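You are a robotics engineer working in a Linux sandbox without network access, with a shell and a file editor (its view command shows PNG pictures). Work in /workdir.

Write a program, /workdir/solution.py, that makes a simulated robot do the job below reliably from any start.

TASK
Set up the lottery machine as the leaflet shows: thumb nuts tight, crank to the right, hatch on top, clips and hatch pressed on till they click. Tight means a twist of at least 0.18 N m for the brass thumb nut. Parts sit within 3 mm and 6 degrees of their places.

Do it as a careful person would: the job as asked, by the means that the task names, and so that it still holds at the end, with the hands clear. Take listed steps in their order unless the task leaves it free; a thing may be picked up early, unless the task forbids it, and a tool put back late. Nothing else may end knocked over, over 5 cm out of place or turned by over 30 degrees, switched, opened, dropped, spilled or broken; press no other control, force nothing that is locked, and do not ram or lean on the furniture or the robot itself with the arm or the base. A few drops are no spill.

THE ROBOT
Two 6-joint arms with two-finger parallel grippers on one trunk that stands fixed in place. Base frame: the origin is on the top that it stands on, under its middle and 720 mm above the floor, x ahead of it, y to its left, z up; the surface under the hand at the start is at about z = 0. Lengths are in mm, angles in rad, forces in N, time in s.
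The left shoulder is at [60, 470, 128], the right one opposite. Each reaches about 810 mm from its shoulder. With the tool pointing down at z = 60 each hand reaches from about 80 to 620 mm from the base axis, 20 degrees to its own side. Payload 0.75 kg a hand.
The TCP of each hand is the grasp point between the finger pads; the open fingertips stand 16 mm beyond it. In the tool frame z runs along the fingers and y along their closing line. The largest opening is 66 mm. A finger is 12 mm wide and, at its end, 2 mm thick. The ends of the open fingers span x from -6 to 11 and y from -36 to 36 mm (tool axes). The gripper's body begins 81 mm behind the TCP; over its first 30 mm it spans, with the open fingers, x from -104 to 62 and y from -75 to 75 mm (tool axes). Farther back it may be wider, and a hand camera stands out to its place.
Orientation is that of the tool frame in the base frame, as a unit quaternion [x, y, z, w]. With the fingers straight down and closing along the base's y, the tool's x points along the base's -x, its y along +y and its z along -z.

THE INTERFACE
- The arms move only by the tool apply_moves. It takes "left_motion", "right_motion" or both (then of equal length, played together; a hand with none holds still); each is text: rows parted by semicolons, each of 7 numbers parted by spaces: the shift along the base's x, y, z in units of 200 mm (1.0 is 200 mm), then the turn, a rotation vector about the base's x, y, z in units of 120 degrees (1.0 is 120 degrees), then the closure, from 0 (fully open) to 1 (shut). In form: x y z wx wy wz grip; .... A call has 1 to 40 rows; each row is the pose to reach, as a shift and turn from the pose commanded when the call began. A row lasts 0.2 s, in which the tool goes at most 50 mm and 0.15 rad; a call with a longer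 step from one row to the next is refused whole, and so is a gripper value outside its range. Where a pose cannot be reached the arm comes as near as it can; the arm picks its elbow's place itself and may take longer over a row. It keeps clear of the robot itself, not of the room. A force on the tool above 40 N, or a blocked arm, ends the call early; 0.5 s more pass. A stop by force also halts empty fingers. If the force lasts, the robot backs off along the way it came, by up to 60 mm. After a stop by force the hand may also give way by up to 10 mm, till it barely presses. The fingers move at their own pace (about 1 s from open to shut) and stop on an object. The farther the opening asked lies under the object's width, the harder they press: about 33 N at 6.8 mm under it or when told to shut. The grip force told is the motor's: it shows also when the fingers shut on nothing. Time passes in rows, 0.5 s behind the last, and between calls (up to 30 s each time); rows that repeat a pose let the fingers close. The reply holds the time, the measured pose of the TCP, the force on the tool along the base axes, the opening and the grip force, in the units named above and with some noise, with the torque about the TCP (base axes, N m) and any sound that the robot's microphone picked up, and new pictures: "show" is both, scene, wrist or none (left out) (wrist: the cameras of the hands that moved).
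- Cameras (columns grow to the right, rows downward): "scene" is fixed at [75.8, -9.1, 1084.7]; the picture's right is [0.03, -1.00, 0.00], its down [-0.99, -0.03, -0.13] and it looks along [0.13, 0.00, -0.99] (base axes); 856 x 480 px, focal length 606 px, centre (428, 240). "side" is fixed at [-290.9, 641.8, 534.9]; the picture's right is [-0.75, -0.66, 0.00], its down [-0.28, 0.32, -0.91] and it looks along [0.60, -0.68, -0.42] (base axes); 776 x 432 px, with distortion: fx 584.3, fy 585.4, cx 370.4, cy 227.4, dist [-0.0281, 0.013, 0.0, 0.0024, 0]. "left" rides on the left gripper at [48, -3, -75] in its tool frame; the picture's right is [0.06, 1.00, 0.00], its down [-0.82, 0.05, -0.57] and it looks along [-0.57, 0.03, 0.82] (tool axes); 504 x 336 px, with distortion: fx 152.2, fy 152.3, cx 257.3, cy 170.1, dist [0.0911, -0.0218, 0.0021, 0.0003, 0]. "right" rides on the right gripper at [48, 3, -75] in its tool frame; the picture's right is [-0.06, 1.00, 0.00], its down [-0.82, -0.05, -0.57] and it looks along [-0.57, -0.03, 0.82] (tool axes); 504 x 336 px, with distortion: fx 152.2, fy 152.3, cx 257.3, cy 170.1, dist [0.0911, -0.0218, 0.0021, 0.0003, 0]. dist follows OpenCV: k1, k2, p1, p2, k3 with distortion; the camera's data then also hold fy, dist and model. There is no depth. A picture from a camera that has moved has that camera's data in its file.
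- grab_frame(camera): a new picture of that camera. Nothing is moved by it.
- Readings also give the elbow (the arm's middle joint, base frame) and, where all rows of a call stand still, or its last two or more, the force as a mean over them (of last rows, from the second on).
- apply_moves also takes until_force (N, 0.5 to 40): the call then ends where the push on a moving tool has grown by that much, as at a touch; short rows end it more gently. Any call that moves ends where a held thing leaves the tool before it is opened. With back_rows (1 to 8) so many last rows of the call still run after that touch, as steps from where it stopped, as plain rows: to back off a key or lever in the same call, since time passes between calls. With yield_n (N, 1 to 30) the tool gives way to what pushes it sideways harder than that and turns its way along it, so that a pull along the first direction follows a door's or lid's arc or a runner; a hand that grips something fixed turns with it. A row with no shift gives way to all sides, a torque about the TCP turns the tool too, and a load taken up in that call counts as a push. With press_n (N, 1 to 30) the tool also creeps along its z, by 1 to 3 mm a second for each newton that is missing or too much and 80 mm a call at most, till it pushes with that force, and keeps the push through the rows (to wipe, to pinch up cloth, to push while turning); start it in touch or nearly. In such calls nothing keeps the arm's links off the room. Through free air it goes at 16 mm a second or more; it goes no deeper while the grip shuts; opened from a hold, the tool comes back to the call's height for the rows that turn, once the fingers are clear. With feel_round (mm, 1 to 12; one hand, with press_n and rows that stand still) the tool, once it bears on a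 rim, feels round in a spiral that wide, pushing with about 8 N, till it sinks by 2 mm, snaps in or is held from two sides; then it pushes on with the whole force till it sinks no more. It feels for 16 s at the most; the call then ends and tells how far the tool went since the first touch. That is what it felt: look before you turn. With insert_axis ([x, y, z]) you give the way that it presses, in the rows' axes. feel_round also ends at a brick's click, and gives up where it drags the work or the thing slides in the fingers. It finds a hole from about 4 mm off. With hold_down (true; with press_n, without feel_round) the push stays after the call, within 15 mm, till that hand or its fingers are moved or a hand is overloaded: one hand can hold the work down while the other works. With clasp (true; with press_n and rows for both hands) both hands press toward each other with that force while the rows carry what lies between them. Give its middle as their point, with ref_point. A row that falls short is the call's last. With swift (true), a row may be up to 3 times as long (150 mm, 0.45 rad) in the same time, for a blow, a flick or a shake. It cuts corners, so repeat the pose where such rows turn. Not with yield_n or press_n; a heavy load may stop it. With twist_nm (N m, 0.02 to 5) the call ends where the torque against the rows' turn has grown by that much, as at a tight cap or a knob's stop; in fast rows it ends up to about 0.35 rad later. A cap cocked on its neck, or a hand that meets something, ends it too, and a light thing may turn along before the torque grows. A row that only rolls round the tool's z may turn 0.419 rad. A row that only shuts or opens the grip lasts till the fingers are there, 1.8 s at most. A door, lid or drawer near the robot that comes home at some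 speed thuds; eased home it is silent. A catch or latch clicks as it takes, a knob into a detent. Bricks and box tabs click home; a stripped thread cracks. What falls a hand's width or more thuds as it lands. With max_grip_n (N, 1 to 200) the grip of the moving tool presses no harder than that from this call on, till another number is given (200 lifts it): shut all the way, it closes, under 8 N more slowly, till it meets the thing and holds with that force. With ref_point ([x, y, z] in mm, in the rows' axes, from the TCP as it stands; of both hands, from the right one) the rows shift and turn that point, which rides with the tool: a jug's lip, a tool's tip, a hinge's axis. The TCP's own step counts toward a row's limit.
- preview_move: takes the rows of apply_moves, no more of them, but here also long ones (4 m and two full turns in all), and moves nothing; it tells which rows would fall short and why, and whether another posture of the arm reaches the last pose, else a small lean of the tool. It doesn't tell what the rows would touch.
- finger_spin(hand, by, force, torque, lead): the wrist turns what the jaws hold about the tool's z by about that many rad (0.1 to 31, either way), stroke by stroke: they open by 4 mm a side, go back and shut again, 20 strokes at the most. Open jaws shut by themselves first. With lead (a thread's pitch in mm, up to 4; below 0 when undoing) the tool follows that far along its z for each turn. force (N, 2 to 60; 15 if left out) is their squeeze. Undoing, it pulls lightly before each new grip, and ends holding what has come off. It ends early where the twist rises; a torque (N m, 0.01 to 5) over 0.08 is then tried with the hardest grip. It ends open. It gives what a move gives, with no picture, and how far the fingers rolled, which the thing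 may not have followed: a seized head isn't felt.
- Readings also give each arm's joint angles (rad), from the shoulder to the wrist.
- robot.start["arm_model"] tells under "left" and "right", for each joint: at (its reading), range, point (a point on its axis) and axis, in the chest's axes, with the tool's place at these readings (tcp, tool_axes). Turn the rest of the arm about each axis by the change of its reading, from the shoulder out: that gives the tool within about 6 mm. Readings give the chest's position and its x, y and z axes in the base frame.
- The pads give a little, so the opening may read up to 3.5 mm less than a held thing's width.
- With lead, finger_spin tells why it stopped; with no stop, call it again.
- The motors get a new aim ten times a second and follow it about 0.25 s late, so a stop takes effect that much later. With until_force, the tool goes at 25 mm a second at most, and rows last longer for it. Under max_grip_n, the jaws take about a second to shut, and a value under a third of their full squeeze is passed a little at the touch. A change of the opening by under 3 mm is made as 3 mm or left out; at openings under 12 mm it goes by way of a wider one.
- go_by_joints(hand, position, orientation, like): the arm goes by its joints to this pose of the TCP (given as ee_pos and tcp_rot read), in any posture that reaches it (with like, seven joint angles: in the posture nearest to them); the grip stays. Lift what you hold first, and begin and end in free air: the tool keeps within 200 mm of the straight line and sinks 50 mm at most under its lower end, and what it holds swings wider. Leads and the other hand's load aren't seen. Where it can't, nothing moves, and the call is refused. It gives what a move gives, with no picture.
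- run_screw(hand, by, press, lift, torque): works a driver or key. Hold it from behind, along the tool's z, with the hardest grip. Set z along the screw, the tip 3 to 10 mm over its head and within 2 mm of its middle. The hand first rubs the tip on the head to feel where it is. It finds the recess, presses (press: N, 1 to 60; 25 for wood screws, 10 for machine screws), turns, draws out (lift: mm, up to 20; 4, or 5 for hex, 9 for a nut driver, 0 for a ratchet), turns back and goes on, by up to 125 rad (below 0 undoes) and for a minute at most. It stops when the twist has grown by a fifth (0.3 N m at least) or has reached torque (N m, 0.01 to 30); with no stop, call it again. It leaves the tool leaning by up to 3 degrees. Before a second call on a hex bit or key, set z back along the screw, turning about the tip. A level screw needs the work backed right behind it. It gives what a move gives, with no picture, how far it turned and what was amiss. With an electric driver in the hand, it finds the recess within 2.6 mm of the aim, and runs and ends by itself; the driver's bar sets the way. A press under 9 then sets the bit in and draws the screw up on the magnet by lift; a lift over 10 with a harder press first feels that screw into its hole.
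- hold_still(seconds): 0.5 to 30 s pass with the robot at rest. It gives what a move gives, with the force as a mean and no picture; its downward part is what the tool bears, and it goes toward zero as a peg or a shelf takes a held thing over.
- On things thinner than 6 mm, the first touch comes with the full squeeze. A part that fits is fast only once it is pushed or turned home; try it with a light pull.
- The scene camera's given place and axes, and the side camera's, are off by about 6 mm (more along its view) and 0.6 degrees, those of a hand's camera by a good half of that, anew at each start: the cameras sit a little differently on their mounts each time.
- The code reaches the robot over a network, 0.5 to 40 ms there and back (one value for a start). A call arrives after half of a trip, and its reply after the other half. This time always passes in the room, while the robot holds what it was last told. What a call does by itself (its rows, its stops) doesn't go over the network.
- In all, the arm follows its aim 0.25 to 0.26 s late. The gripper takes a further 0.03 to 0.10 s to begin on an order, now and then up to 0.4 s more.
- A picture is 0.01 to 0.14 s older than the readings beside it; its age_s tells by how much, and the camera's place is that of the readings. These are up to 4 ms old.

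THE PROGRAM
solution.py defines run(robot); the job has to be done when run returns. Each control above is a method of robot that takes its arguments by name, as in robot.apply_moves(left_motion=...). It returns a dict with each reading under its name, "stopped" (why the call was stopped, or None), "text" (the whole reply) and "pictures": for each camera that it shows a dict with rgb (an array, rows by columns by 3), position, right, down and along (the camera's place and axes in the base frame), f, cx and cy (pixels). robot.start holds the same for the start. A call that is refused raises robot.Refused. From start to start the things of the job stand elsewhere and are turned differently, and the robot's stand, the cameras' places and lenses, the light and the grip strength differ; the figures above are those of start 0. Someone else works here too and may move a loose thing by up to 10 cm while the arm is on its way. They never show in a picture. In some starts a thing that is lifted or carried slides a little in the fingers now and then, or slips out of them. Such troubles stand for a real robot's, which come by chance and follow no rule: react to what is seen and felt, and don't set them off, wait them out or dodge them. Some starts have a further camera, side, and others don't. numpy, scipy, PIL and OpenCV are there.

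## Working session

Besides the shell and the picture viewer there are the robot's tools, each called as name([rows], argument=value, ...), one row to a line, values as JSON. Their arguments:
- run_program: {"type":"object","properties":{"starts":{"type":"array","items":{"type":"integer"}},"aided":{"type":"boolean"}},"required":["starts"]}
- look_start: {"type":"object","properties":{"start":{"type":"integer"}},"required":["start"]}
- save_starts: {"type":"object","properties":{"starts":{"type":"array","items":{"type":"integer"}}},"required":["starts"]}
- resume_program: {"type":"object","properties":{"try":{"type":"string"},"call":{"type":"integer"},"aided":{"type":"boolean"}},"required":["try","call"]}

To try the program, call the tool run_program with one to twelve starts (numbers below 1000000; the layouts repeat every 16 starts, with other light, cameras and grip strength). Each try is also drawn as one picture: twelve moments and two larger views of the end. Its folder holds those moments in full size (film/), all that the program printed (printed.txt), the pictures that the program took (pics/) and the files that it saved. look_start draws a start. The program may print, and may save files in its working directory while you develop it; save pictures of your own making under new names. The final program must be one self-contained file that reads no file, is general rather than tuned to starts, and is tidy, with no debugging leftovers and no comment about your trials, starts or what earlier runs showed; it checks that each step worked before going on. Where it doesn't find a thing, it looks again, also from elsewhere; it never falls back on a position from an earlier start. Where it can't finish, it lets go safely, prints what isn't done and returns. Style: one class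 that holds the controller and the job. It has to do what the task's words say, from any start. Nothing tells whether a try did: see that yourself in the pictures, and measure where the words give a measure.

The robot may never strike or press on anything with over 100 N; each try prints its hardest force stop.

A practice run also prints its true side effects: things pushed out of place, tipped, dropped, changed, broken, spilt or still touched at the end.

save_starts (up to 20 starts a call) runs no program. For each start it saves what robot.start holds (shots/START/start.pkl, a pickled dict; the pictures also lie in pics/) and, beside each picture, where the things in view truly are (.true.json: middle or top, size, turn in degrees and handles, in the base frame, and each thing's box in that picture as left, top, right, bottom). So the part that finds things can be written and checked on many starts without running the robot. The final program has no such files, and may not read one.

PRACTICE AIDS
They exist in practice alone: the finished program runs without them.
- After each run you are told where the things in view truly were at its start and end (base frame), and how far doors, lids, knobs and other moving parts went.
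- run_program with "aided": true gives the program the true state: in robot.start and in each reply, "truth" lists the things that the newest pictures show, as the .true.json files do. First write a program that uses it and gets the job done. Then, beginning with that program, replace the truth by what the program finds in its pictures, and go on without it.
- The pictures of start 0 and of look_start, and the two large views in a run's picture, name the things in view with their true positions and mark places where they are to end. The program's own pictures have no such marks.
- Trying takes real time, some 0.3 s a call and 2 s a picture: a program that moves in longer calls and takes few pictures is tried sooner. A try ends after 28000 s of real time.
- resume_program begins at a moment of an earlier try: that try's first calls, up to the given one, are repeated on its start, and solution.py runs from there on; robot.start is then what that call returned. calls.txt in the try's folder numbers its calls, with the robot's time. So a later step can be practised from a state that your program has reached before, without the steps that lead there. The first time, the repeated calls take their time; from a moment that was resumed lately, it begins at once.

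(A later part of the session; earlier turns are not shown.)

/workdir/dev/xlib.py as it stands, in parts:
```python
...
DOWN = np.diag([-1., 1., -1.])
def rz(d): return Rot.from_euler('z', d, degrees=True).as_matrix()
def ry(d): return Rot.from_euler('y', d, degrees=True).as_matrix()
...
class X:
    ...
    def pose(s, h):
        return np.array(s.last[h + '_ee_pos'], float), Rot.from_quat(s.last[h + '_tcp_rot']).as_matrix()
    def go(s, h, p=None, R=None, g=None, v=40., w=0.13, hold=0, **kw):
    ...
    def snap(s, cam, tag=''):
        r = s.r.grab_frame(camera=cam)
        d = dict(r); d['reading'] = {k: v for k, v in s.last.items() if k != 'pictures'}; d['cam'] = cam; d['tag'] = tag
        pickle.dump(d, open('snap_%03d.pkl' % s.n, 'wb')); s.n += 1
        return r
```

```bash
cd /workdir/runs/003_start11; ls . pics film; head -c 6000 printed.txt | cut -c1-1500; cat calls.txt | cut -c1-250
```

```text
.:
calls.txt
film
film.png
pics
printed.txt
snap_000.pkl
snap_001.pkl
snap_002.pkl
snap_003.pkl
snap_004.pkl
snap_005.pkl
snap_006.pkl
snap_007.pkl
snap_008.pkl
snap_009.pkl
snap_010.pkl
snap_011.pkl
snap_012.pkl
solution.py

film:
00_0s.png
01_0s.png
02_3s.png
03_3s.png
04_9s.png
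05_9s.png
06_15s.png
07_15s.png
08_20s.png
09_20s.png
10_25s.png
11_25s.png

pics:
000_left.json
000_left.png
000_right.json
000_right.png
000_scene.json
000_scene.png
000_side.json
000_side.png
003_scene.json
003_scene.png
005_right.json
005_right.png
007_right.json
007_right.png
009_right.json
009_right.png
012_right.json
012_right.png
014_right.json
014_right.png
016_right.json
016_right.png
019_right.json
019_right.png
021_right.json
021_right.png
023_right.json
023_right.png
026_right.json
026_right.png
028_right.json
028_right.png
030_right.json
030_right.png
/workdir/runs/003_start11 ['.link', 'solution.py', 'printed.txt', 'pics'] True 2
[{'name': 'lottery plinth', 'centre': [278.0, -52.0, 23.0], 'size': [240.0, 190.0, 46.0], 'yaw': -95.0, 'tilt': 0, 'foot_top_z': [0.0, 46.0]}, {'name': 'drum upright', 'centre': [380.0, 138.0, 71.0], 'size': [70.0, 80.0, 125.0], 'yaw': 90.0, 'tilt': 0, 'foot_top_z': [8.0, 133.0]}, {'name': 'drum upright', 'centre': [380.0, -278.0, 71.0], 'size': [70.0, 80.0, 125.0], 'yaw': -90.0, 'tilt': 0, 'foot_top_z': [8.0, 133.0]}, {'name': 'red lottery drum', 'centre': [362.0, 299.0, 78.0], 'size': [146.0, 140.0, 140.0], 'yaw': -90.0, 'tilt': 0, 'foot_top_z': [8.0, 148.0]}, {'name': 'green ball dish', 'centre': [275.0, -280.0, 19.0], 'size': [86.0, 52.0, 22.0], 'yaw': -90.0, 'tilt': 0, 'foot_top_z': [8.0, 30.0]}, {'name': 'prize sign', 'centre': [385.0, -400.0, 78.0], 'size': [60.0, 8.0, 140.0], 'yaw': -90.0, 'tilt': 0, 'foot_top_z': [8.0, 148.0]}, {'name': 'brass hand bell', 'centre': [34.0, 279.0, 47.0], 'size': [48.0, 48.0, 94.0], 'yaw': 133.0, 'tilt': 0, 'foot_top_z': [0.0, 94.0]}, {'name': 'brass thumb nut', 'centre': [245.0, 120.0, 17.0], 'size': [27.0, 27.0, 17.0], 'yaw': -90.0, 'tilt': 0, 'foot_top_z': [8.0, 25.0]}, {'name': 'black axle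 clip', 'centre': [245.0, 180.0, 18.0], 'size': [18.0, 45.0, 19.0], 'yaw': -90.0, 'tilt': 0, 'foot_top_z': [8.0, 27.0]}, {'name': 'brass thumb nut', 'centre': [195.0, -295.0, 17.0], 'size': [27.0, 27.0, 17.0], 'yaw': -90.0, 'tilt': 0, 'foot_top_z': [8.0, 25.0]}, {'name': 'black axle clip', 'centre': [112.0, -320.0, 10.0], 'size': [18.0, 45.0, 19.0]
['Refused', '_answer', '_n', 'start']
left to [330. 480. 300.] err [-3.4 -1.1 -0.1] [-0.8   0.34  0.11] F [-5.4, -1.0, -5.7] w 66.0 None
right to [ 300. -200.  300.] err [1.9 6.  1.6] [ 0.34 -0.11 -0.23] F [6.0, 7.0, 4.4] w 66.0 None
{'stopped': None, 'text': 'taken', 'taken': '', 'truth': [{'name': 'lottery plinth', 'centre': [278.0, -52.0, 23.0], 'size': [240.0, 190.0, 46.0], 'yaw': -95.0, 'tilt': 0, 'foot_top_z': [0.0, 46.0]}, {'name': 'drum upright', 'centre': [380.0, 138.0, 71.0], 'size': [70.0, 80.0, 125.0], 'yaw': 90.0, 'tilt': 0, 'foot_top_z': [8.0, 133.0]}, {'name': 'drum upright', 'centre': [380.0, -278.0, 71.0], 'size': [70.0, 80.0, 125.0], 'yaw': -90.0, 'tilt': 0, 'foot_top_z': [8.0, 133.0]}, {'name': 'red lottery drum', 'centre': [362.0, 299.0, 78.0], 'size': [146.0, 140.0, 140.0], 'yaw': -90.0, 'tilt': 0, 'foot_top_z': [8.0, 148.0]}, {'name': 'green ball dish', 'centre': [275.0, -280.0, 19.0], 'size': [86.0, 52.0, 22.0], 'yaw': -90.0, 'tilt': 0, 'foot_top_z': [8.0, 30.0]}, {'name': 'prize sign', 'centre': [385.0, -400.0, 78.0], 'size': [60.0, 8.0, 140.0], 'yaw': -90.0, 'tilt': 0, 'foot_top_z': [8.0, 148.0]}, {'name': 'brass hand bell', 'centre': [34.0, 279.0, 47.0], 'size': [48.0, 48.0, 94.0], 'yaw': 133.0, 'tilt': 0, 'foot_top_z': [0.0, 94.0]}, {'name': 'brass thumb nut', 'centre': [245.0, 120.0, 17.0], 'size': [27.0, 27.0, 17.0], 'yaw': -90.0, 'tilt': 0, 'foot_top_z': [8.0, 25.0]}, {'name': 'black axle clip', 'centre':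 [245.0, 180.0, 18.0], 'size': [18.0, 45.0, 19.0], 'yaw': -90.0, 'tilt': 0, 'foot_top_z': [8.0, 27.0]}, {'name': 'brass thumb nut', 'centre': [195.0, -295.0, 17.0], 'size': [27.0, 27.0, 17.0], 'yaw': -90.0, 'tilt': 0, 'foot_top_z': [8.0, 25.0]}, {'name': 'black axle clip', 'c
right to [ 500. -200.  215.] err [-2.2  3.1  4.4] [0.78 0.09 0.97] F [-0.1, -0.1, 5.0] w 66.0 None
right to [ 500. -105.  215.] err [-2.4 -2.8 -2.2] [0.23 0.56 0.79] F [-8.2, -10.9, -3.8] w 66.0 None
right to [500. -10. 215.] err [ -2.4 -12.5  -3.9] [0.12 0.56 0.76] F [-6.5, -10.1, -3.2] w 66.0 None
right to [500.  85. 215.] err [  -0.9 -105.9   -4.5] [0.22 0.34 0.43] F [-2.1, -3.3, 1.0] w 66.0 None
right to [ 455. -200.  150.] err [  -3.4 -103.5   -1.7] [0.41 0.45 0.61] F [7.3, 5.2, 0.8] w 66.0 None
right to [ 455. -105.  150.] err [  -6.  -108.6    0.2] [0.23 0.2  0.79] F [-5.9, -6.1, -1.8] w 66.0 None
right to [455. -10. 150.] err [  -5.6 -108.5   -2.6] [-0.02  0.2   0.83] F [-5.4, -8.2, -1.0] w 66.0 None
right to [455.  85. 150.] err [  -5.  -109.5   -3.2] [-0.03 -0.17  0.47] F [-7.4, -12.4, -2.9] w 66.0 None
right to [ 410. -200.   85.] err [  -4.4 -106.2    2.6] [ 0.59 -0.02  0.79] F [5.5, 5.6, -1.0] w 66.0 None
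right to [ 410. -105.   85.] err [  -5.9 -110.1    2.6] [ 0.12 -0.06  0.76] F [-4.0, -6.7, -0.1] w 66.0 None
right to [410. -10.  85.] err [  -4.3 -110.6    1.3] [-0.13 -0.17  0.8 ] F [-4.4, -8.1, 0.1] w 66.0 None
right to [410.  85.  85.] err [  -3.1 -109.6   -1.7] [-0.03 -0.17  0.47] F [-5.6, -11.2, -0.9] w 66.0 None
right to [300.   0. 250.] err [  -2.1 -102.3   -7.8] [-0.57  0. 
1 1.9 s apply_moves
2 3.3 s apply_moves
3 3.3 s grab_frame
4 5.4 s apply_moves
5 5.5 s grab_frame
6 7.0 s apply_moves
7 7.0 s grab_frame
8 8.2 s apply_moves
9 8.2 s grab_frame
10 8.9 s apply_moves
11 8.9 s grab_frame
12 11.7 s apply_moves
13 11.7 s grab_frame
14 13.2 s apply_moves
15 13.3 s grab_frame
16 14.8 s apply_moves
17 14.8 s grab_frame
18 16.4 s apply_moves
19 16.4 s grab_frame
20 18.9 s apply_moves
21 18.9 s grab_frame
22 20.5 s apply_moves
23 20.5 s grab_frame
24 22.0 s apply_moves
25 22.1 s grab_frame
26 23.6 s apply_moves
27 23.6 s grab_frame
28 25.3 s apply_moves
```

View /workdir/runs/003_start11/film.png

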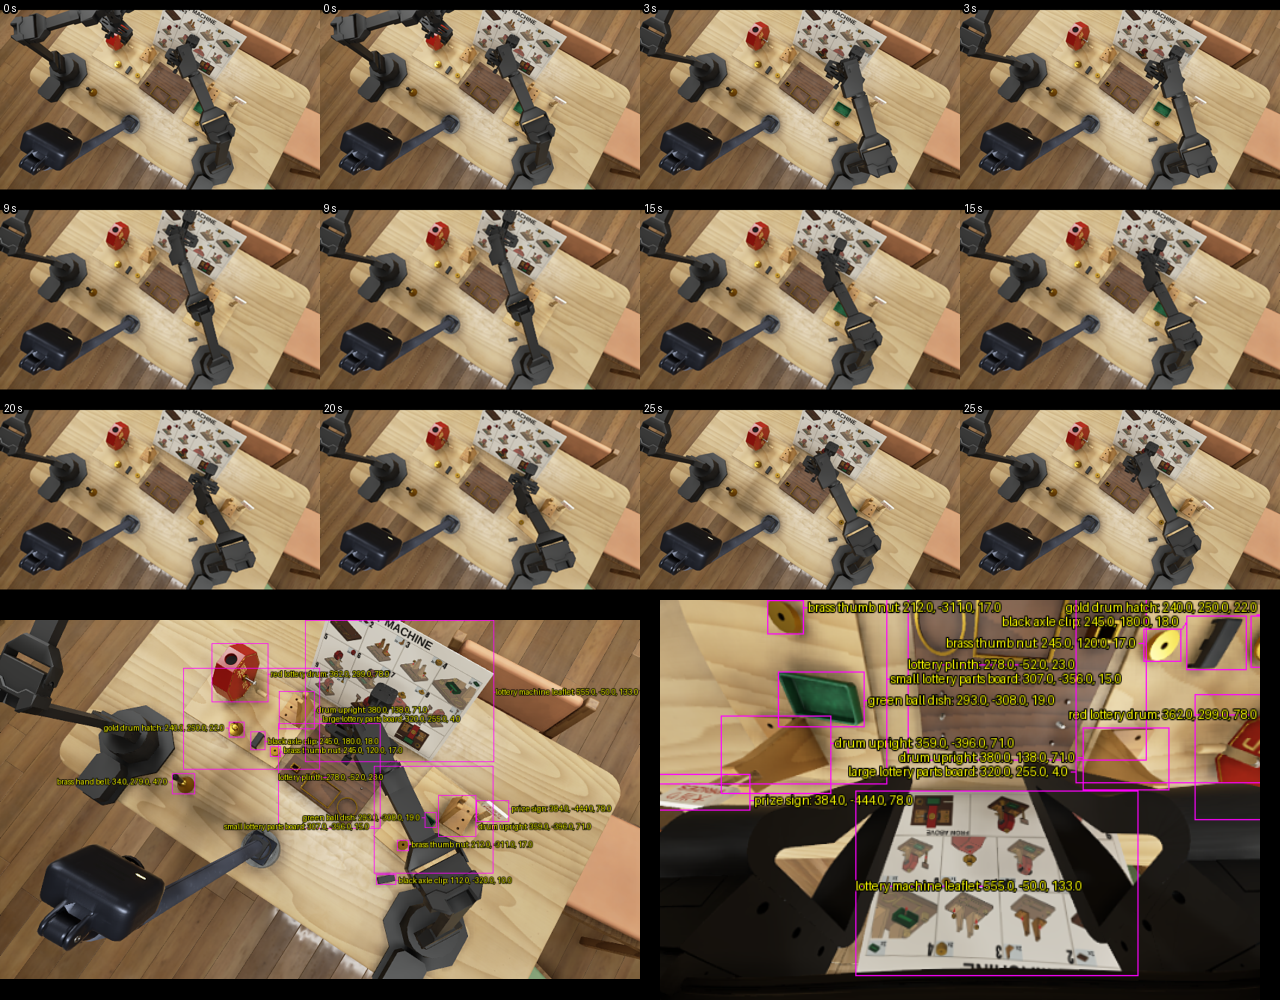

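```bash
cd /workdir; cat > dev/mont.py <<'EOF'
import sys, glob
from PIL import Image, ImageDraw
def mont(files, out, cols=3, scale=1.0, rot=True, crop=None):
    ims=[]
    for f in files:
        im=Image.open(f).convert('RGB')
        if crop: im=im.crop(crop)
        if rot and ('left' in f.split('/')[-1] or 'right' in f.split('/')[-1]): im=im.rotate(180)
        im=im.resize((int(im.width*scale),int(im.height*scale)),Image.BICUBIC)
        ImageDraw.Draw(im).text((3,3),f.split('/')[-1],fill=(0,255,255))
        ims.append(im)
    w=max(i.width for i in ims); h=max(i.height for i in ims)
    W=Image.new('RGB',(w*cols,h*((len(ims)+cols-1)//cols)))
    for k,i in enumerate(ims): W.paste(i,((k%cols)*w,(k//cols)*h))
    W.save(out)
if __name__=='__main__':
    mont(sys.argv[4:],sys.argv[1],int(sys.argv[2]),float(sys.argv[3]))
EOF
python3 dev/mont.py tmp/m.png 3 1.2 runs/003_start11/pics/0{05,07,09,14,16,19,26,28,30}_right.png
```

```text
(no output)
```

View /workdir/tmp/m.png

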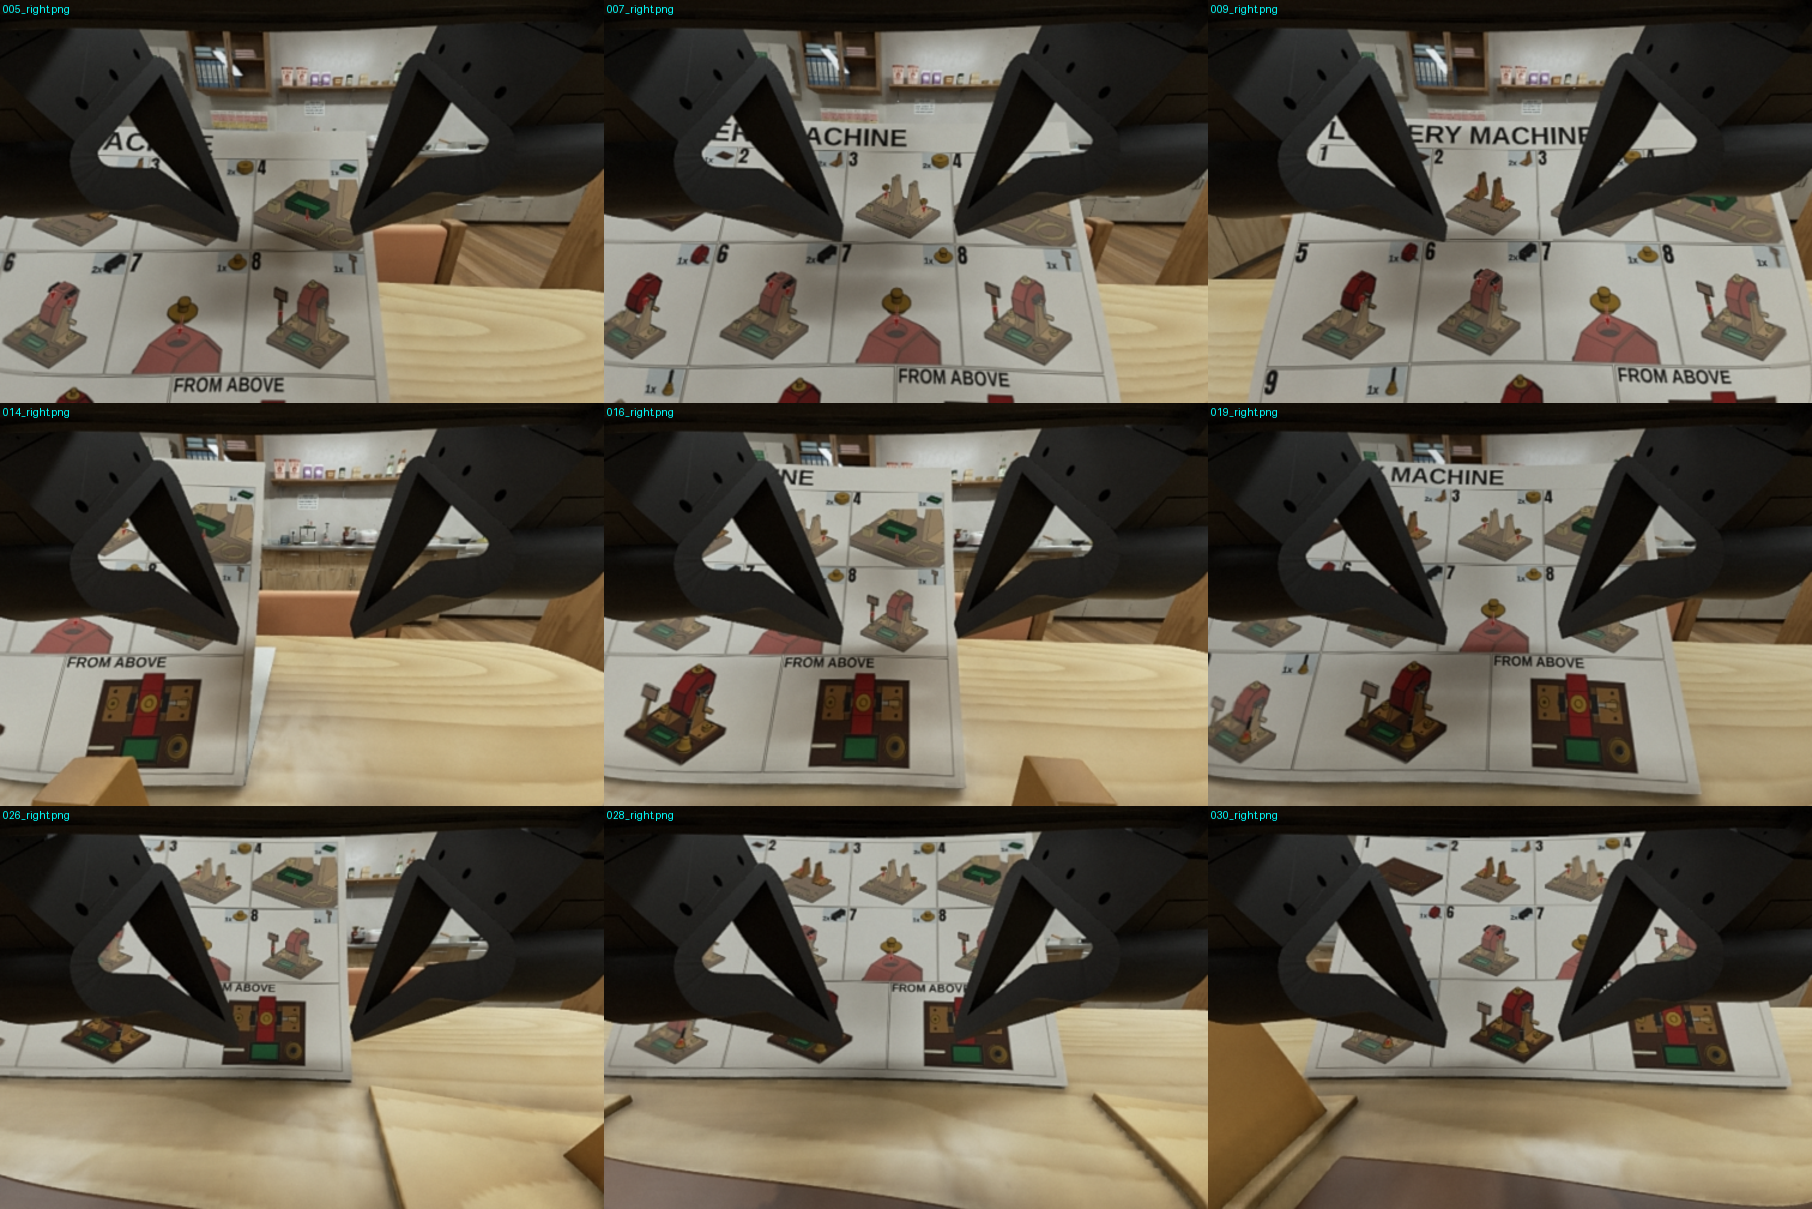

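```bash
cd /workdir; python3 -c "
from PIL import Image
def g(n): return Image.open(f'runs/003_start11/pics/{n:03d}_right.png').convert('RGB').rotate(180)
W=Image.new('RGB',(1800,1200))
W.paste(g(16).crop((0,205,300,325)).resize((1800,720),Image.LANCZOS),(0,0))
W.paste(g(9).crop((60,195,460,305)).resize((1760,484),Image.LANCZOS),(0,716))
W.save('tmp/m.png')
"
```

```text
(no output)
```

View /workdir/tmp/m.png

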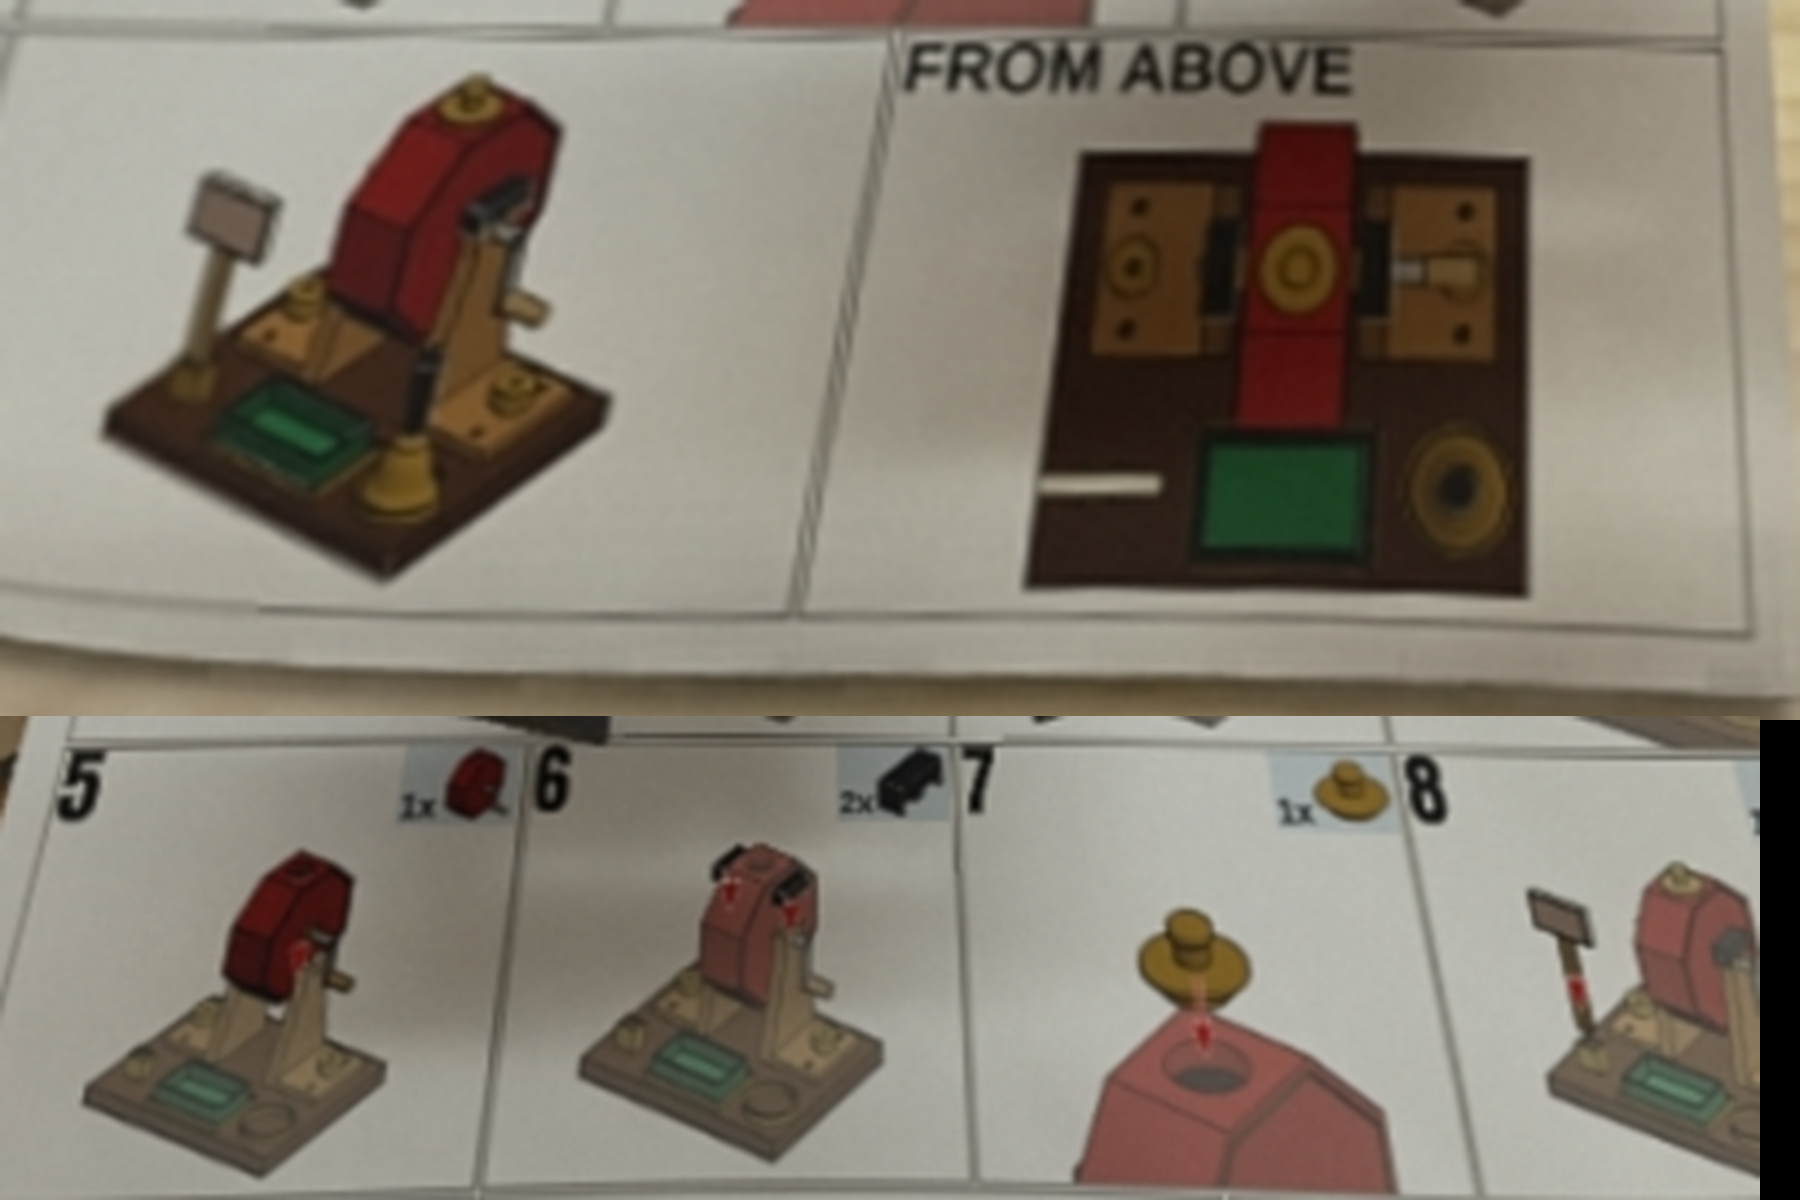

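```bash
cd /workdir; python3 -c "
import pickle
for n in (3,4,5):
    d=pickle.load(open(f'runs/003_start11/snap_{n:03d}.pkl','rb'))
    print(d.keys()); r=d['reading']; print(r['text']); print([k for k in r]); print()
"
```

```text
dict_keys(['stopped', 'text', 'taken', 'truth', 'pictures', 'reading', 'cam', 'tag'])
time_s: 8.2
left_ee_pos: [327.4, 478.7, 300.3]
left_tcp_rot: [0.0, 1.0, -0.009, -0.003]
left_contact_force: [-5.0, -0.6, -3.0]
left_moment: [0.04, 0.04, 0.09]
left_grip_width: 66.0
left_finger_force: 0.0
left_joint angles: [-0.045, -0.274, 0.0, 1.62, 0.017, 1.803, -0.042]
left_elbow: [35.8, 469.0, 433.1]
right_ee_pos: [497.6, -22.5, 211.1]
right_tcp_rot: [-0.006, 0.955, 0.003, 0.296]
right_contact_force: [-6.5, -10.1, -3.2]
right_moment: [0.15, 0.07, -0.03]
right_grip_width: 66.0
right_finger_force: 0.0
right_joint angles: [0.942, 0.887, 0.0, 0.33, -0.469, 1.538, 0.852]
right_elbow: [219.2, -252.0, 271.8]
right hand out of reach, approached as far as the arm can: row 3 (row 3: the arm is stretched; short by 12.0 mm and 0.0 rad)
right joints allow a turn about the tool's z of: [2.269, -3.84]
chest position: [0.0, -0.1, 128.1]
chest axes: [[1.0, 0.0, 0.0], [0.0, 1.0, 0.0], [0.0, 0.0, 1.0]]
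['stopped', 'text', 'time_s', 'left_ee_pos', 'left_tcp_rot', 'left_contact_force', 'left_moment', 'left_grip_width', 'left_finger_force', 'left_joint angles', 'left_elbow', 'right_ee_pos', 'right_tcp_rot', 'right_contact_force', 'right_moment', 'right_grip_width', 'right_finger_force', 'right_joint angles', 'right_elbow', 'right hand out of reach, approached as far as the arm can', "right joints allow a turn about the tool's z of", 'chest position', 'chest axes', 'truth']

dict_keys(['stopped', 'text', 'taken', 'truth', 'pictures', 'reading', 'cam', 'tag'])
time_s: 8.9
left_ee_pos: [327.4, 478.7, 300.3]
left_tcp_rot: [0.0, 1.0, -0.009, -0.002]
left_contact_force: [-3.6, -1.6, -3.6]
left_moment: [0.07, 0.05, 0.12]
left_grip_width: 66.0
left_finger_force: 0.1
left_joint angles: [-0.045, -0.274, 0.0, 1.618, 0.017, 1.803, -0.042]
left_elbow: [35.8, 469.0, 433.1]
right_ee_pos: [499.1, -20.9, 210.5]
right_tcp_rot: [-0.003, 0.955, 0.003, 0.298]
right_contact_force: [-2.1, -3.3, 1.0]
right_moment: [0.2, 0.03, 0.02]
right_grip_width: 66.0
right_finger_force: 0.1
right_joint angles: [0.942, 0.937, 0.0, 0.23, -0.473, 1.578, 0.834]
right_elbow: [222.9, -246.0, 257.2]
right hand out of reach, approached as far as the arm can: row 1 (row 1: the arm is stretched; short by 29.0 mm and 0.0 rad)
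right joints allow a turn about the tool's z of: [2.269, -3.84]
chest position: [0.0, -0.1, 128.1]
chest axes: [[1.0, 0.0, 0.0], [0.0, 1.0, 0.0], [0.0, 0.0, 1.0]]
['stopped', 'text', 'time_s', 'left_ee_pos', 'left_tcp_rot', 'left_contact_force', 'left_moment', 'left_grip_width', 'left_finger_force', 'left_joint angles', 'left_elbow', 'right_ee_pos', 'right_tcp_rot', 'right_contact_force', 'right_moment', 'right_grip_width', 'right_finger_force', 'right_joint angles', 'right_elbow', 'right hand out of reach, approached as far as the arm can', "right joints allow a turn about the tool's z of", 'chest position', 'chest axes', 'truth']

dict_keys(['stopped', 'text', 'taken', 'truth', 'pictures', 'reading', 'cam', 'tag'])
time_s: 11.7
left_ee_pos: [327.6, 478.7, 300.5]
left_tcp_rot: [0.0, 1.0, -0.009, -0.002]
left_contact_force: [-3.5, -0.7, -3.5]
left_mean force: [-3.51, -0.63, -3.01]
left_moment: [0.05, 0.06, 0.09]
left_grip_width: 66.0
left_finger_force: 0.0
left_joint angles: [-0.045, -0.274, 0.0, 1.618, 0.017, 1.803, -0.042]
left_elbow: [35.8, 469.0, 433.1]
right_ee_pos: [451.6, -303.5, 148.3]
right_tcp_rot: [-0.004, 0.955, 0.005, 0.297]
right_contact_force: [7.3, 5.2, 0.8]
right_mean force: [6.37, 5.02, -0.32]
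right_moment: [-0.11, 0.08, -0.13]
right_grip_width: 66.0
right_finger_force: 0.1
right_joint angles: [0.532, -0.042, 0.0, 2.014, -0.457, 0.681, 0.81]
right_elbow: [99.9, -446.0, 429.8]
right joints allow a turn about the tool's z of: [2.269, -3.84]
chest position: [0.0, -0.1, 128.1]
chest axes: [[1.0, 0.0, 0.0], [0.0, 1.0, 0.0], [0.0, 0.0, 1.0]]
['stopped', 'text', 'time_s', 'left_ee_pos', 'left_tcp_rot', 'left_contact_force', 'left_mean force', 'left_moment', 'left_grip_width', 'left_finger_force', 'left_joint angles', 'left_elbow', 'right_ee_pos', 'right_tcp_rot', 'right_contact_force', 'right_mean force', 'right_moment', 'right_grip_width', 'right_finger_force', 'right_joint angles', 'right_elbow', "right joints allow a turn about the tool's z of", 'chest position', 'chest axes', 'truth']
```

```bash
cd /workdir; cat >> dev/xlib.py <<'EOF'

def ik(h, p, R):
    """joint angles (waist, shoulder, elbow, roll, pitch, spin) in own convention, or None"""
    sh = np.array([60., 470. if h == 'left' else -470., 128.])
    w = np.asarray(p, float) - 199.75 * R[:, 2] - sh
    a = np.arctan2(w[1], w[0]); r = np.hypot(w[0], w[1]); d = np.hypot(r, w[2])
    L1, L2 = 305.85, 300.
    c = (d * d - L1 * L1 - L2 * L2) / (2 * L1 * L2)
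    if abs(c) > 1: return None
    e = np.arccos(c)
    s = np.pi / 2 - (np.arctan2(w[2], r) + np.arctan2(L2 * np.sin(e), L1 + L2 * np.cos(e)))
    F = rz(np.degrees(a)) @ ry(np.degrees(s + e - np.pi / 2))
    M = F.T @ R @ np.array([[0, 0, -1.], [0, 1, 0], [1, 0, 0]])
    q = Rot.from_matrix(M).as_euler('XYX')
    if abs(q[0]) > np.pi / 2: q = np.array([q[0] - np.sign(q[0]) * np.pi, -q[1], q[2] - np.sign(q[2]) * np.pi])
    return np.array([a, s, e, *q])
def reach(h, p, R):
    q = ik(h, p, R)
    return q is not None and -1.7 < q[1] < 1.2 and 0.4 < q[2] < 2.9 and -1.75 < q[4] < 2.12 and abs(q[5]) < 2.95
CAMP = np.array([48., 0, -75]); 
def view_pose(target, dist, yaw, tilt, aim=15.):
    """hand pose so that target lies at dist from the camera, aim degrees from the tool's z toward the fingers"""
    R = rz(yaw) @ ry(-tilt) @ DOWN
    t = CAMP + dist * np.array([-np.sin(np.radians(aim)), 0, np.cos(np.radians(aim))])
    return np.asarray(target, float) - R @ t, R
EOF
python3 - <<'EOF'
exec(open('/workdir/dev/xlib.py').read())
np.set_printoptions(precision=3)
for n in range(1,13):
    r=pickle.load(open(f'/workdir/runs/003_start11/snap_{n:03d}.pkl','rb'))['reading']
    for h in ('right',):
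        print(ik(h,r[h+'_ee_pos'],Rot.from_quat(r[h+'_tcp_rot']).as_matrix()), np.array(r[h+'_joint angles'])[[0,1,3,4,5,6]])
for s in range(4):
    r=pickle.load(open(f'/workdir/shots/{s}/start.pkl','rb')); h='left'
    print(ik(h,r[h+'_ee_pos'],Rot.from_quat(r[h+'_tcp_rot']).as_matrix()), np.array(r[h+'_joint angles'])[[0,1,3,4,5,6]])
EOF
```

```text
[ 0.694  0.41   1.246 -0.422  1.023  0.818] [ 0.695  0.213  1.443 -0.424  1.023  0.819]
[ 0.837  0.649  0.903 -0.46   1.191  0.91 ] [ 0.838  0.454  1.098 -0.463  1.192  0.911]
[ 0.941  1.082  0.134 -0.469  1.538  0.851] [ 0.942  0.887  0.33  -0.469  1.538  0.852]
None [ 0.942  0.937  0.23  -0.473  1.578  0.834]
[ 0.533  0.154  1.818 -0.457  0.68   0.811] [ 0.532 -0.042  2.014 -0.457  0.681  0.81 ]
[ 0.746  0.31   1.618 -0.549  0.813  1.035] [ 0.745  0.115  1.815 -0.548  0.813  1.035]
[ 0.904  0.535  1.304 -0.567  0.971  1.137] [ 0.904  0.34   1.499 -0.567  0.97   1.136]
[ 1.017  0.821  0.837 -0.554  1.184  1.143] [ 1.018  0.628  1.028 -0.552  1.189  1.141]
[ 0.607  0.135  2.079 -0.708  0.504  1.152] [ 0.607 -0.059  2.274 -0.705  0.506  1.148]
[ 0.834  0.309  1.857 -0.742  0.67   1.345] [ 0.834  0.113  2.053 -0.742  0.668  1.346]
[ 0.986  0.527  1.54  -0.701  0.832  1.391] [ 0.986  0.332  1.737 -0.702  0.833  1.393]
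[ 1.09   0.79   1.108 -0.637  1.025  1.361] [ 1.091  0.595  1.304 -0.639  1.026  1.361]
[-0.69   0.255  1.267  0.001  1.641 -0.686] [0.689 0.059 1.463 0.    1.642 0.686]
[-0.41   0.34   1.232  0.     1.589 -0.406] [0.41  0.143 1.429 0.    1.59  0.405]
[-0.599  0.23   1.372  0.001  1.559 -0.595] [0.599 0.035 1.567 0.    1.56  0.593]
[-0.548  0.314  1.268  0.001  1.581 -0.546] [0.548 0.117 1.466 0.    1.581 0.545]
```

```bash
cd /workdir; cat >> dev/xlib.py <<'EOF'

def hand_pts():
    P = []
    for z in np.arange(16, -82, -10):
        w = 10 + (16 - z) * 0.3
        for sx in (-w, 0, w):
            for y in (-36 - (16 - z) * .3, -33, 33, 36 + (16 - z) * .3): P.append([sx, y, z])
    for z in (-70, -96, -111, -150):
        for x in np.linspace(-104, 62, 9):
            for y in np.linspace(-75, 75, 9):
                if abs(x) < 45 or abs(y) < 30: P.append([x, y, z])
    for z in (-200, -250):
        for x in (-40, 40):
            for y in (-40, 40): P.append([x, y, z])
    return np.array(P)
HP = hand_pts()
def clear(p, R, things, m=12):
    W = HP @ R.T + p
    if W[:, 2].min() < m + 8: return False
    if (np.hypot(W[:, 0], W[:, 1]) < 90).any(): return False
    for t in things:
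        q = (W - t['centre']) @ rz(t['yaw'])
        if (np.abs(q) < np.array(t['size']) / 2 + m).all(1).any(): return False
    return True
def path_clear(a, b, things):
    rv = Rot.from_matrix(b[1] @ a[1].T).as_rotvec()
    return all(clear(a[0] + (b[0] - a[0]) * t, Rot.from_rotvec(rv * t).as_matrix() @ a[1], things, 8) for t in np.linspace(0, 1, 12))
def visit(x, h, p, R, things):
    if not reach(h, p, R) or not clear(p, R, things): return False
    a = x.cmd[h]
    if not path_clear(a, (p, R), things):
        for z in (120, 180, 240, 300):
            u, v = np.array([*a[0][:2], max(z, a[0][2])]), np.array([*p[:2], max(z, p[2])])
            if reach(h, u, a[1]) and reach(h, v, R) and path_clear((u, a[1]), (v, R), things): break
        else: return False
        x.go(h, u); x.go(h, v, R)
    x.go(h, p, R, hold=1)
    if any('out of reach' in k for k in x.last): x.cmd[h] = x.pose(h); print('short')
    return True
EOF
cat > dev/e2.py <<'EOF'
def run(robot):
    x = X(robot); T = robot.start['truth']
    x.snap('scene')
    def tour(h, name, target, dists, yaws, tilts, aim=15):
        for tilt in tilts:
            for yaw in yaws:
                for d in dists:
                    p, R = view_pose(target, d, yaw, tilt, aim)
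                    if visit(x, h, p, R, T):
                        x.snap(h, name); break
            yaws = yaws[::-1]
    D = (100, 115, 130, 150, 180, 220)
    tour('left', 'drum', [362, 399, 90], D, [45, 0, -45, -90, -135], [0, 40])
    tour('left', 'hatch', [240, 350, 22], D, [-135, -90, -45, 0], [0, 40])
    tour('left', 'clip', [245, 280, 18], D, [-135, -90, -45, 0], [0, 40])
    tour('left', 'nut', [245, 220, 17], D, [-135, -90, -45, 0], [0, 40])
    tour('left', 'upright', [380, 238, 50], D, [-135, -90, -45, 0, 45], [0, 40])
    x.go('left', [x.cmd['left'][0][0], x.cmd['left'][0][1], 280])
    x.go('left', [330, 480, 300], DOWN)
    tour('right', 'sign', [385, -300, 110], D, [-45, 0, 45, 90], [0, 40])
    tour('right', 'socket', [385, -300, 25], D, [-45, 0, 45, 90], [0, 40])
    tour('right', 'upright', [380, -178, 60], D, [-45, 0, 45, 90, 135], [0, 40])
    tour('right', 'dish', [275, -180, 20], D, [-45, 0, 45, 90], [0, 40])
    tour('right', 'clip', [124, -212, 10], D, [0, 45, 90, 135], [0, 50])
    tour('right', 'plinth', [271, 43, 20], (150, 180, 220), [0, 45, 90, 135], [0, 30])
    tour('right', 'studR', [300, -50, 30], D, [0, 45, 90], [0, 45])
    tour('right', 'front', [215, 0, 25], D, [0, 45, 90], [0, 45])
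    tour('right', 'socket2', [220, 135, 30], D, [0, 45, 90], [0, 45])
EOF
cat dev/xlib.py dev/e2.py > solution.py
```

```text
(no output)
```

run_program(starts=[7], aided=true)

```text
start 7: the program ran to its end; ended at 210 s after 207 calls; force stops 0; side effects: none; picture: runs/004_start7/film.png
truly, at the start (base frame, mm): lottery plinth middle [271.0, 43.0, 23.0], turned -96.0 degrees; drum upright middle [380.0, 238.0, 71.0], turned 90.0 degrees; drum upright middle [380.0, -178.0, 71.0], turned -90.0 degrees; red lottery drum middle [362.0, 399.0, 78.0], turned -90.0 degrees; green ball dish middle [275.0, -180.0, 19.0], turned -90.0 degrees; prize sign middle [385.0, -300.0, 78.0], turned -90.0 degrees; brass hand bell middle [43.0, 311.0, 47.0], turned -75.0 degrees; brass thumb nut middle [245.0, 220.0, 17.0], turned -90.0 degrees; black axle clip middle [245.0, 280.0, 18.0], turned -90.0 degrees; brass thumb nut middle [195.0, -195.0, 17.0], turned -90.0 degrees; black axle clip middle [124.0, -212.0, 10.0], turned -73.0 degrees; gold drum hatch middle [240.0, 350.0, 22.0], turned -90.0 degrees; large lottery parts board middle [320.0, 355.0, 4.0], turned -90.0 degrees; small lottery parts board middle [295.0, -225.0, 15.0], turned -90.0 degrees
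truly, at the end (base frame, mm): lottery plinth middle [271.0, 43.0, 23.0], turned -96.0 degrees; drum upright middle [380.0, 238.0, 71.0], turned 90.0 degrees; drum upright middle [380.0, -178.0, 71.0], turned -90.0 degrees; red lottery drum middle [362.0, 399.0, 78.0], turned -90.0 degrees; green ball dish middle [275.0, -180.0, 19.0], turned -90.0 degrees; prize sign middle [385.0, -300.0, 78.0], turned -90.0 degrees; brass hand bell middle [43.0, 311.0, 47.0], turned -75.0 degrees; brass thumb nut middle [245.0, 220.0, 17.0], turned -90.0 degrees; black axle clip middle [245.0, 280.0, 18.0], turned -90.0 degrees; brass thumb nut middle [195.0, -195.0, 17.0], turned -90.0 degrees; black axle clip middle [124.0, -212.0, 10.0], turned -73.0 degrees; gold drum hatch middle [240.0, 350.0, 22.0], turned -90.0 degrees; small lottery parts board middle [295.0, -225.0, 15.0], turned -90.0 degrees; large lottery parts board middle [320.0, 355.0, 4.0], turned -90.0 degrees; lottery machine leaflet middle [555.0, 50.0, 133.0], turned -90.0 degrees
  13.14] [ 0.22 -0.69 31.76] F [1.0, 0.2, 1.2] w 65.9 None
short
right to [ 121.68 -212.     40.82] err [ -0.48 -34.4   17.98] [-0.19 -0.29 75.7 ] F [-0.3, -0.3, 4.0] w 65.9 None
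short
right to [280.18  43.    89.89] err [-155.48 -285.4   -34.19] [ 31.7  -41.05  69.22] F [-1.1, -4.3, -0.6] w 65.9 None
short
right to [ 124.7 -242.4  120. ] err [ 1.7  1.7 -4.6] [-0.51 -1.04 -0.31] F [-1.2, 0.6, -4.1] w 65.9 None
right to [272.  44. 120.] err [-135.4 -264.1   -2. ] [ 38.45 -24.28  26.72] F [-3.3, -4.5, -2.2] w 65.9 None
right to [272.    44.   118.87] err [-134.7  -263.5    -0.67] [ 38.53 -24.14  26.62] F [-2.5, -2.9, 0.4] w 65.9 None
right to [271.    52.18  89.89] err [-133.3  -271.78   28.21] [ 44.56  -7.68 -16.19] F [-0.1, -4.3, -0.3] w 65.9 None
short
right to [264.51  49.49  89.89] err [-126.91 -267.59   27.41] [ 45.83  10.49 -58.49] F [0.5, -4.2, -0.2] w 65.9 None
short
right to [290.09  23.91  85.11] err [-151.59 -240.81   30.99] [ 15.3    2.83 -61.86] F [1.1, -5.5, -1.0] w 65.9 None
short
right to [271.    16.    85.11] err [-132.5  -228.1    30.39] [ 13.82  -2.82 -16.88] F [-2.6, -4.4, -2.4] w 65.9 None
short
right to [251.91  23.91  85.11] err [-3.41 -1.11 -3.41] [-0.22 -0.55  0.71] F [-2.4, -9.4, 0.7] w 65.9 None
right to [314.35 -50.    80.57] err [-7.45  6.   -2.57] [-1.26 -4.36  3.44] F [-5.4, -9.9, -0.6] w 65.9 None
short
right to [310.15 -39.85  80.57] err [-2.55 -2.45 -1.27] [ -0.27  -4.49 -24.93] F [-5.4, -6.4, -0.1] w 65.9 None
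short
right to [300.   -35.65  80.57] err [ 8.2  -5.75 -1.17] [  0.75  -4.56 -42.39] F [-4.5, -7.3, 0.4] w 65.9 None
short
right to [269.64 -80.36  85.91] err [ 2.76  1.26 -2.71] [-0.78 -0.4   0.19] F [3.5, 8.7, -3.0] w 65.9 None
right to [229.35   0.    75.57] err [-1.85 -3.3   0.63] [-0.57 -4.58  3.55] F [-4.1, -11.0, -1.1] w 65.9 None
short
right to [225.15  10.15  75.57] err [ 3.55 -8.75  0.33] [  0.51  -4.54 -25.4 ] F [-3.1, -10.0, -0.4] w 65.9 None
short
right to [215.    14.35  75.57] err [10.9  -9.65 -0.67] [  1.41  -4.4  -42.54] F [-2.7, -11.1, -0.6] w 65.9 None
short
right to [215.   -42.93  80.91] err [  3.4   35.93 -10.91] [-28.18   6.81 -28.34] F [2.9, 11.3, -2.3] w 65.9 None
short
right to [218.4  -7.  120. ] err [ 0.2 -1.9 -5.2] [-0.56  0.08 -0.19] F [0.4, 1.2, -5.2] w 65.9 None
right to [220.    92.07 120.  ] err [ -0.2  -81.57   0.6 ] [-23.15   4.41 -25.06] F [3.4, 10.3, -0.3] w 65.9 None
right to [220.    92.07  85.91] err [ -0.8  -82.07  10.79] [-22.01   4.29 -24.73] F [1.1, 0.2, 3.3] w 65.9 None
```

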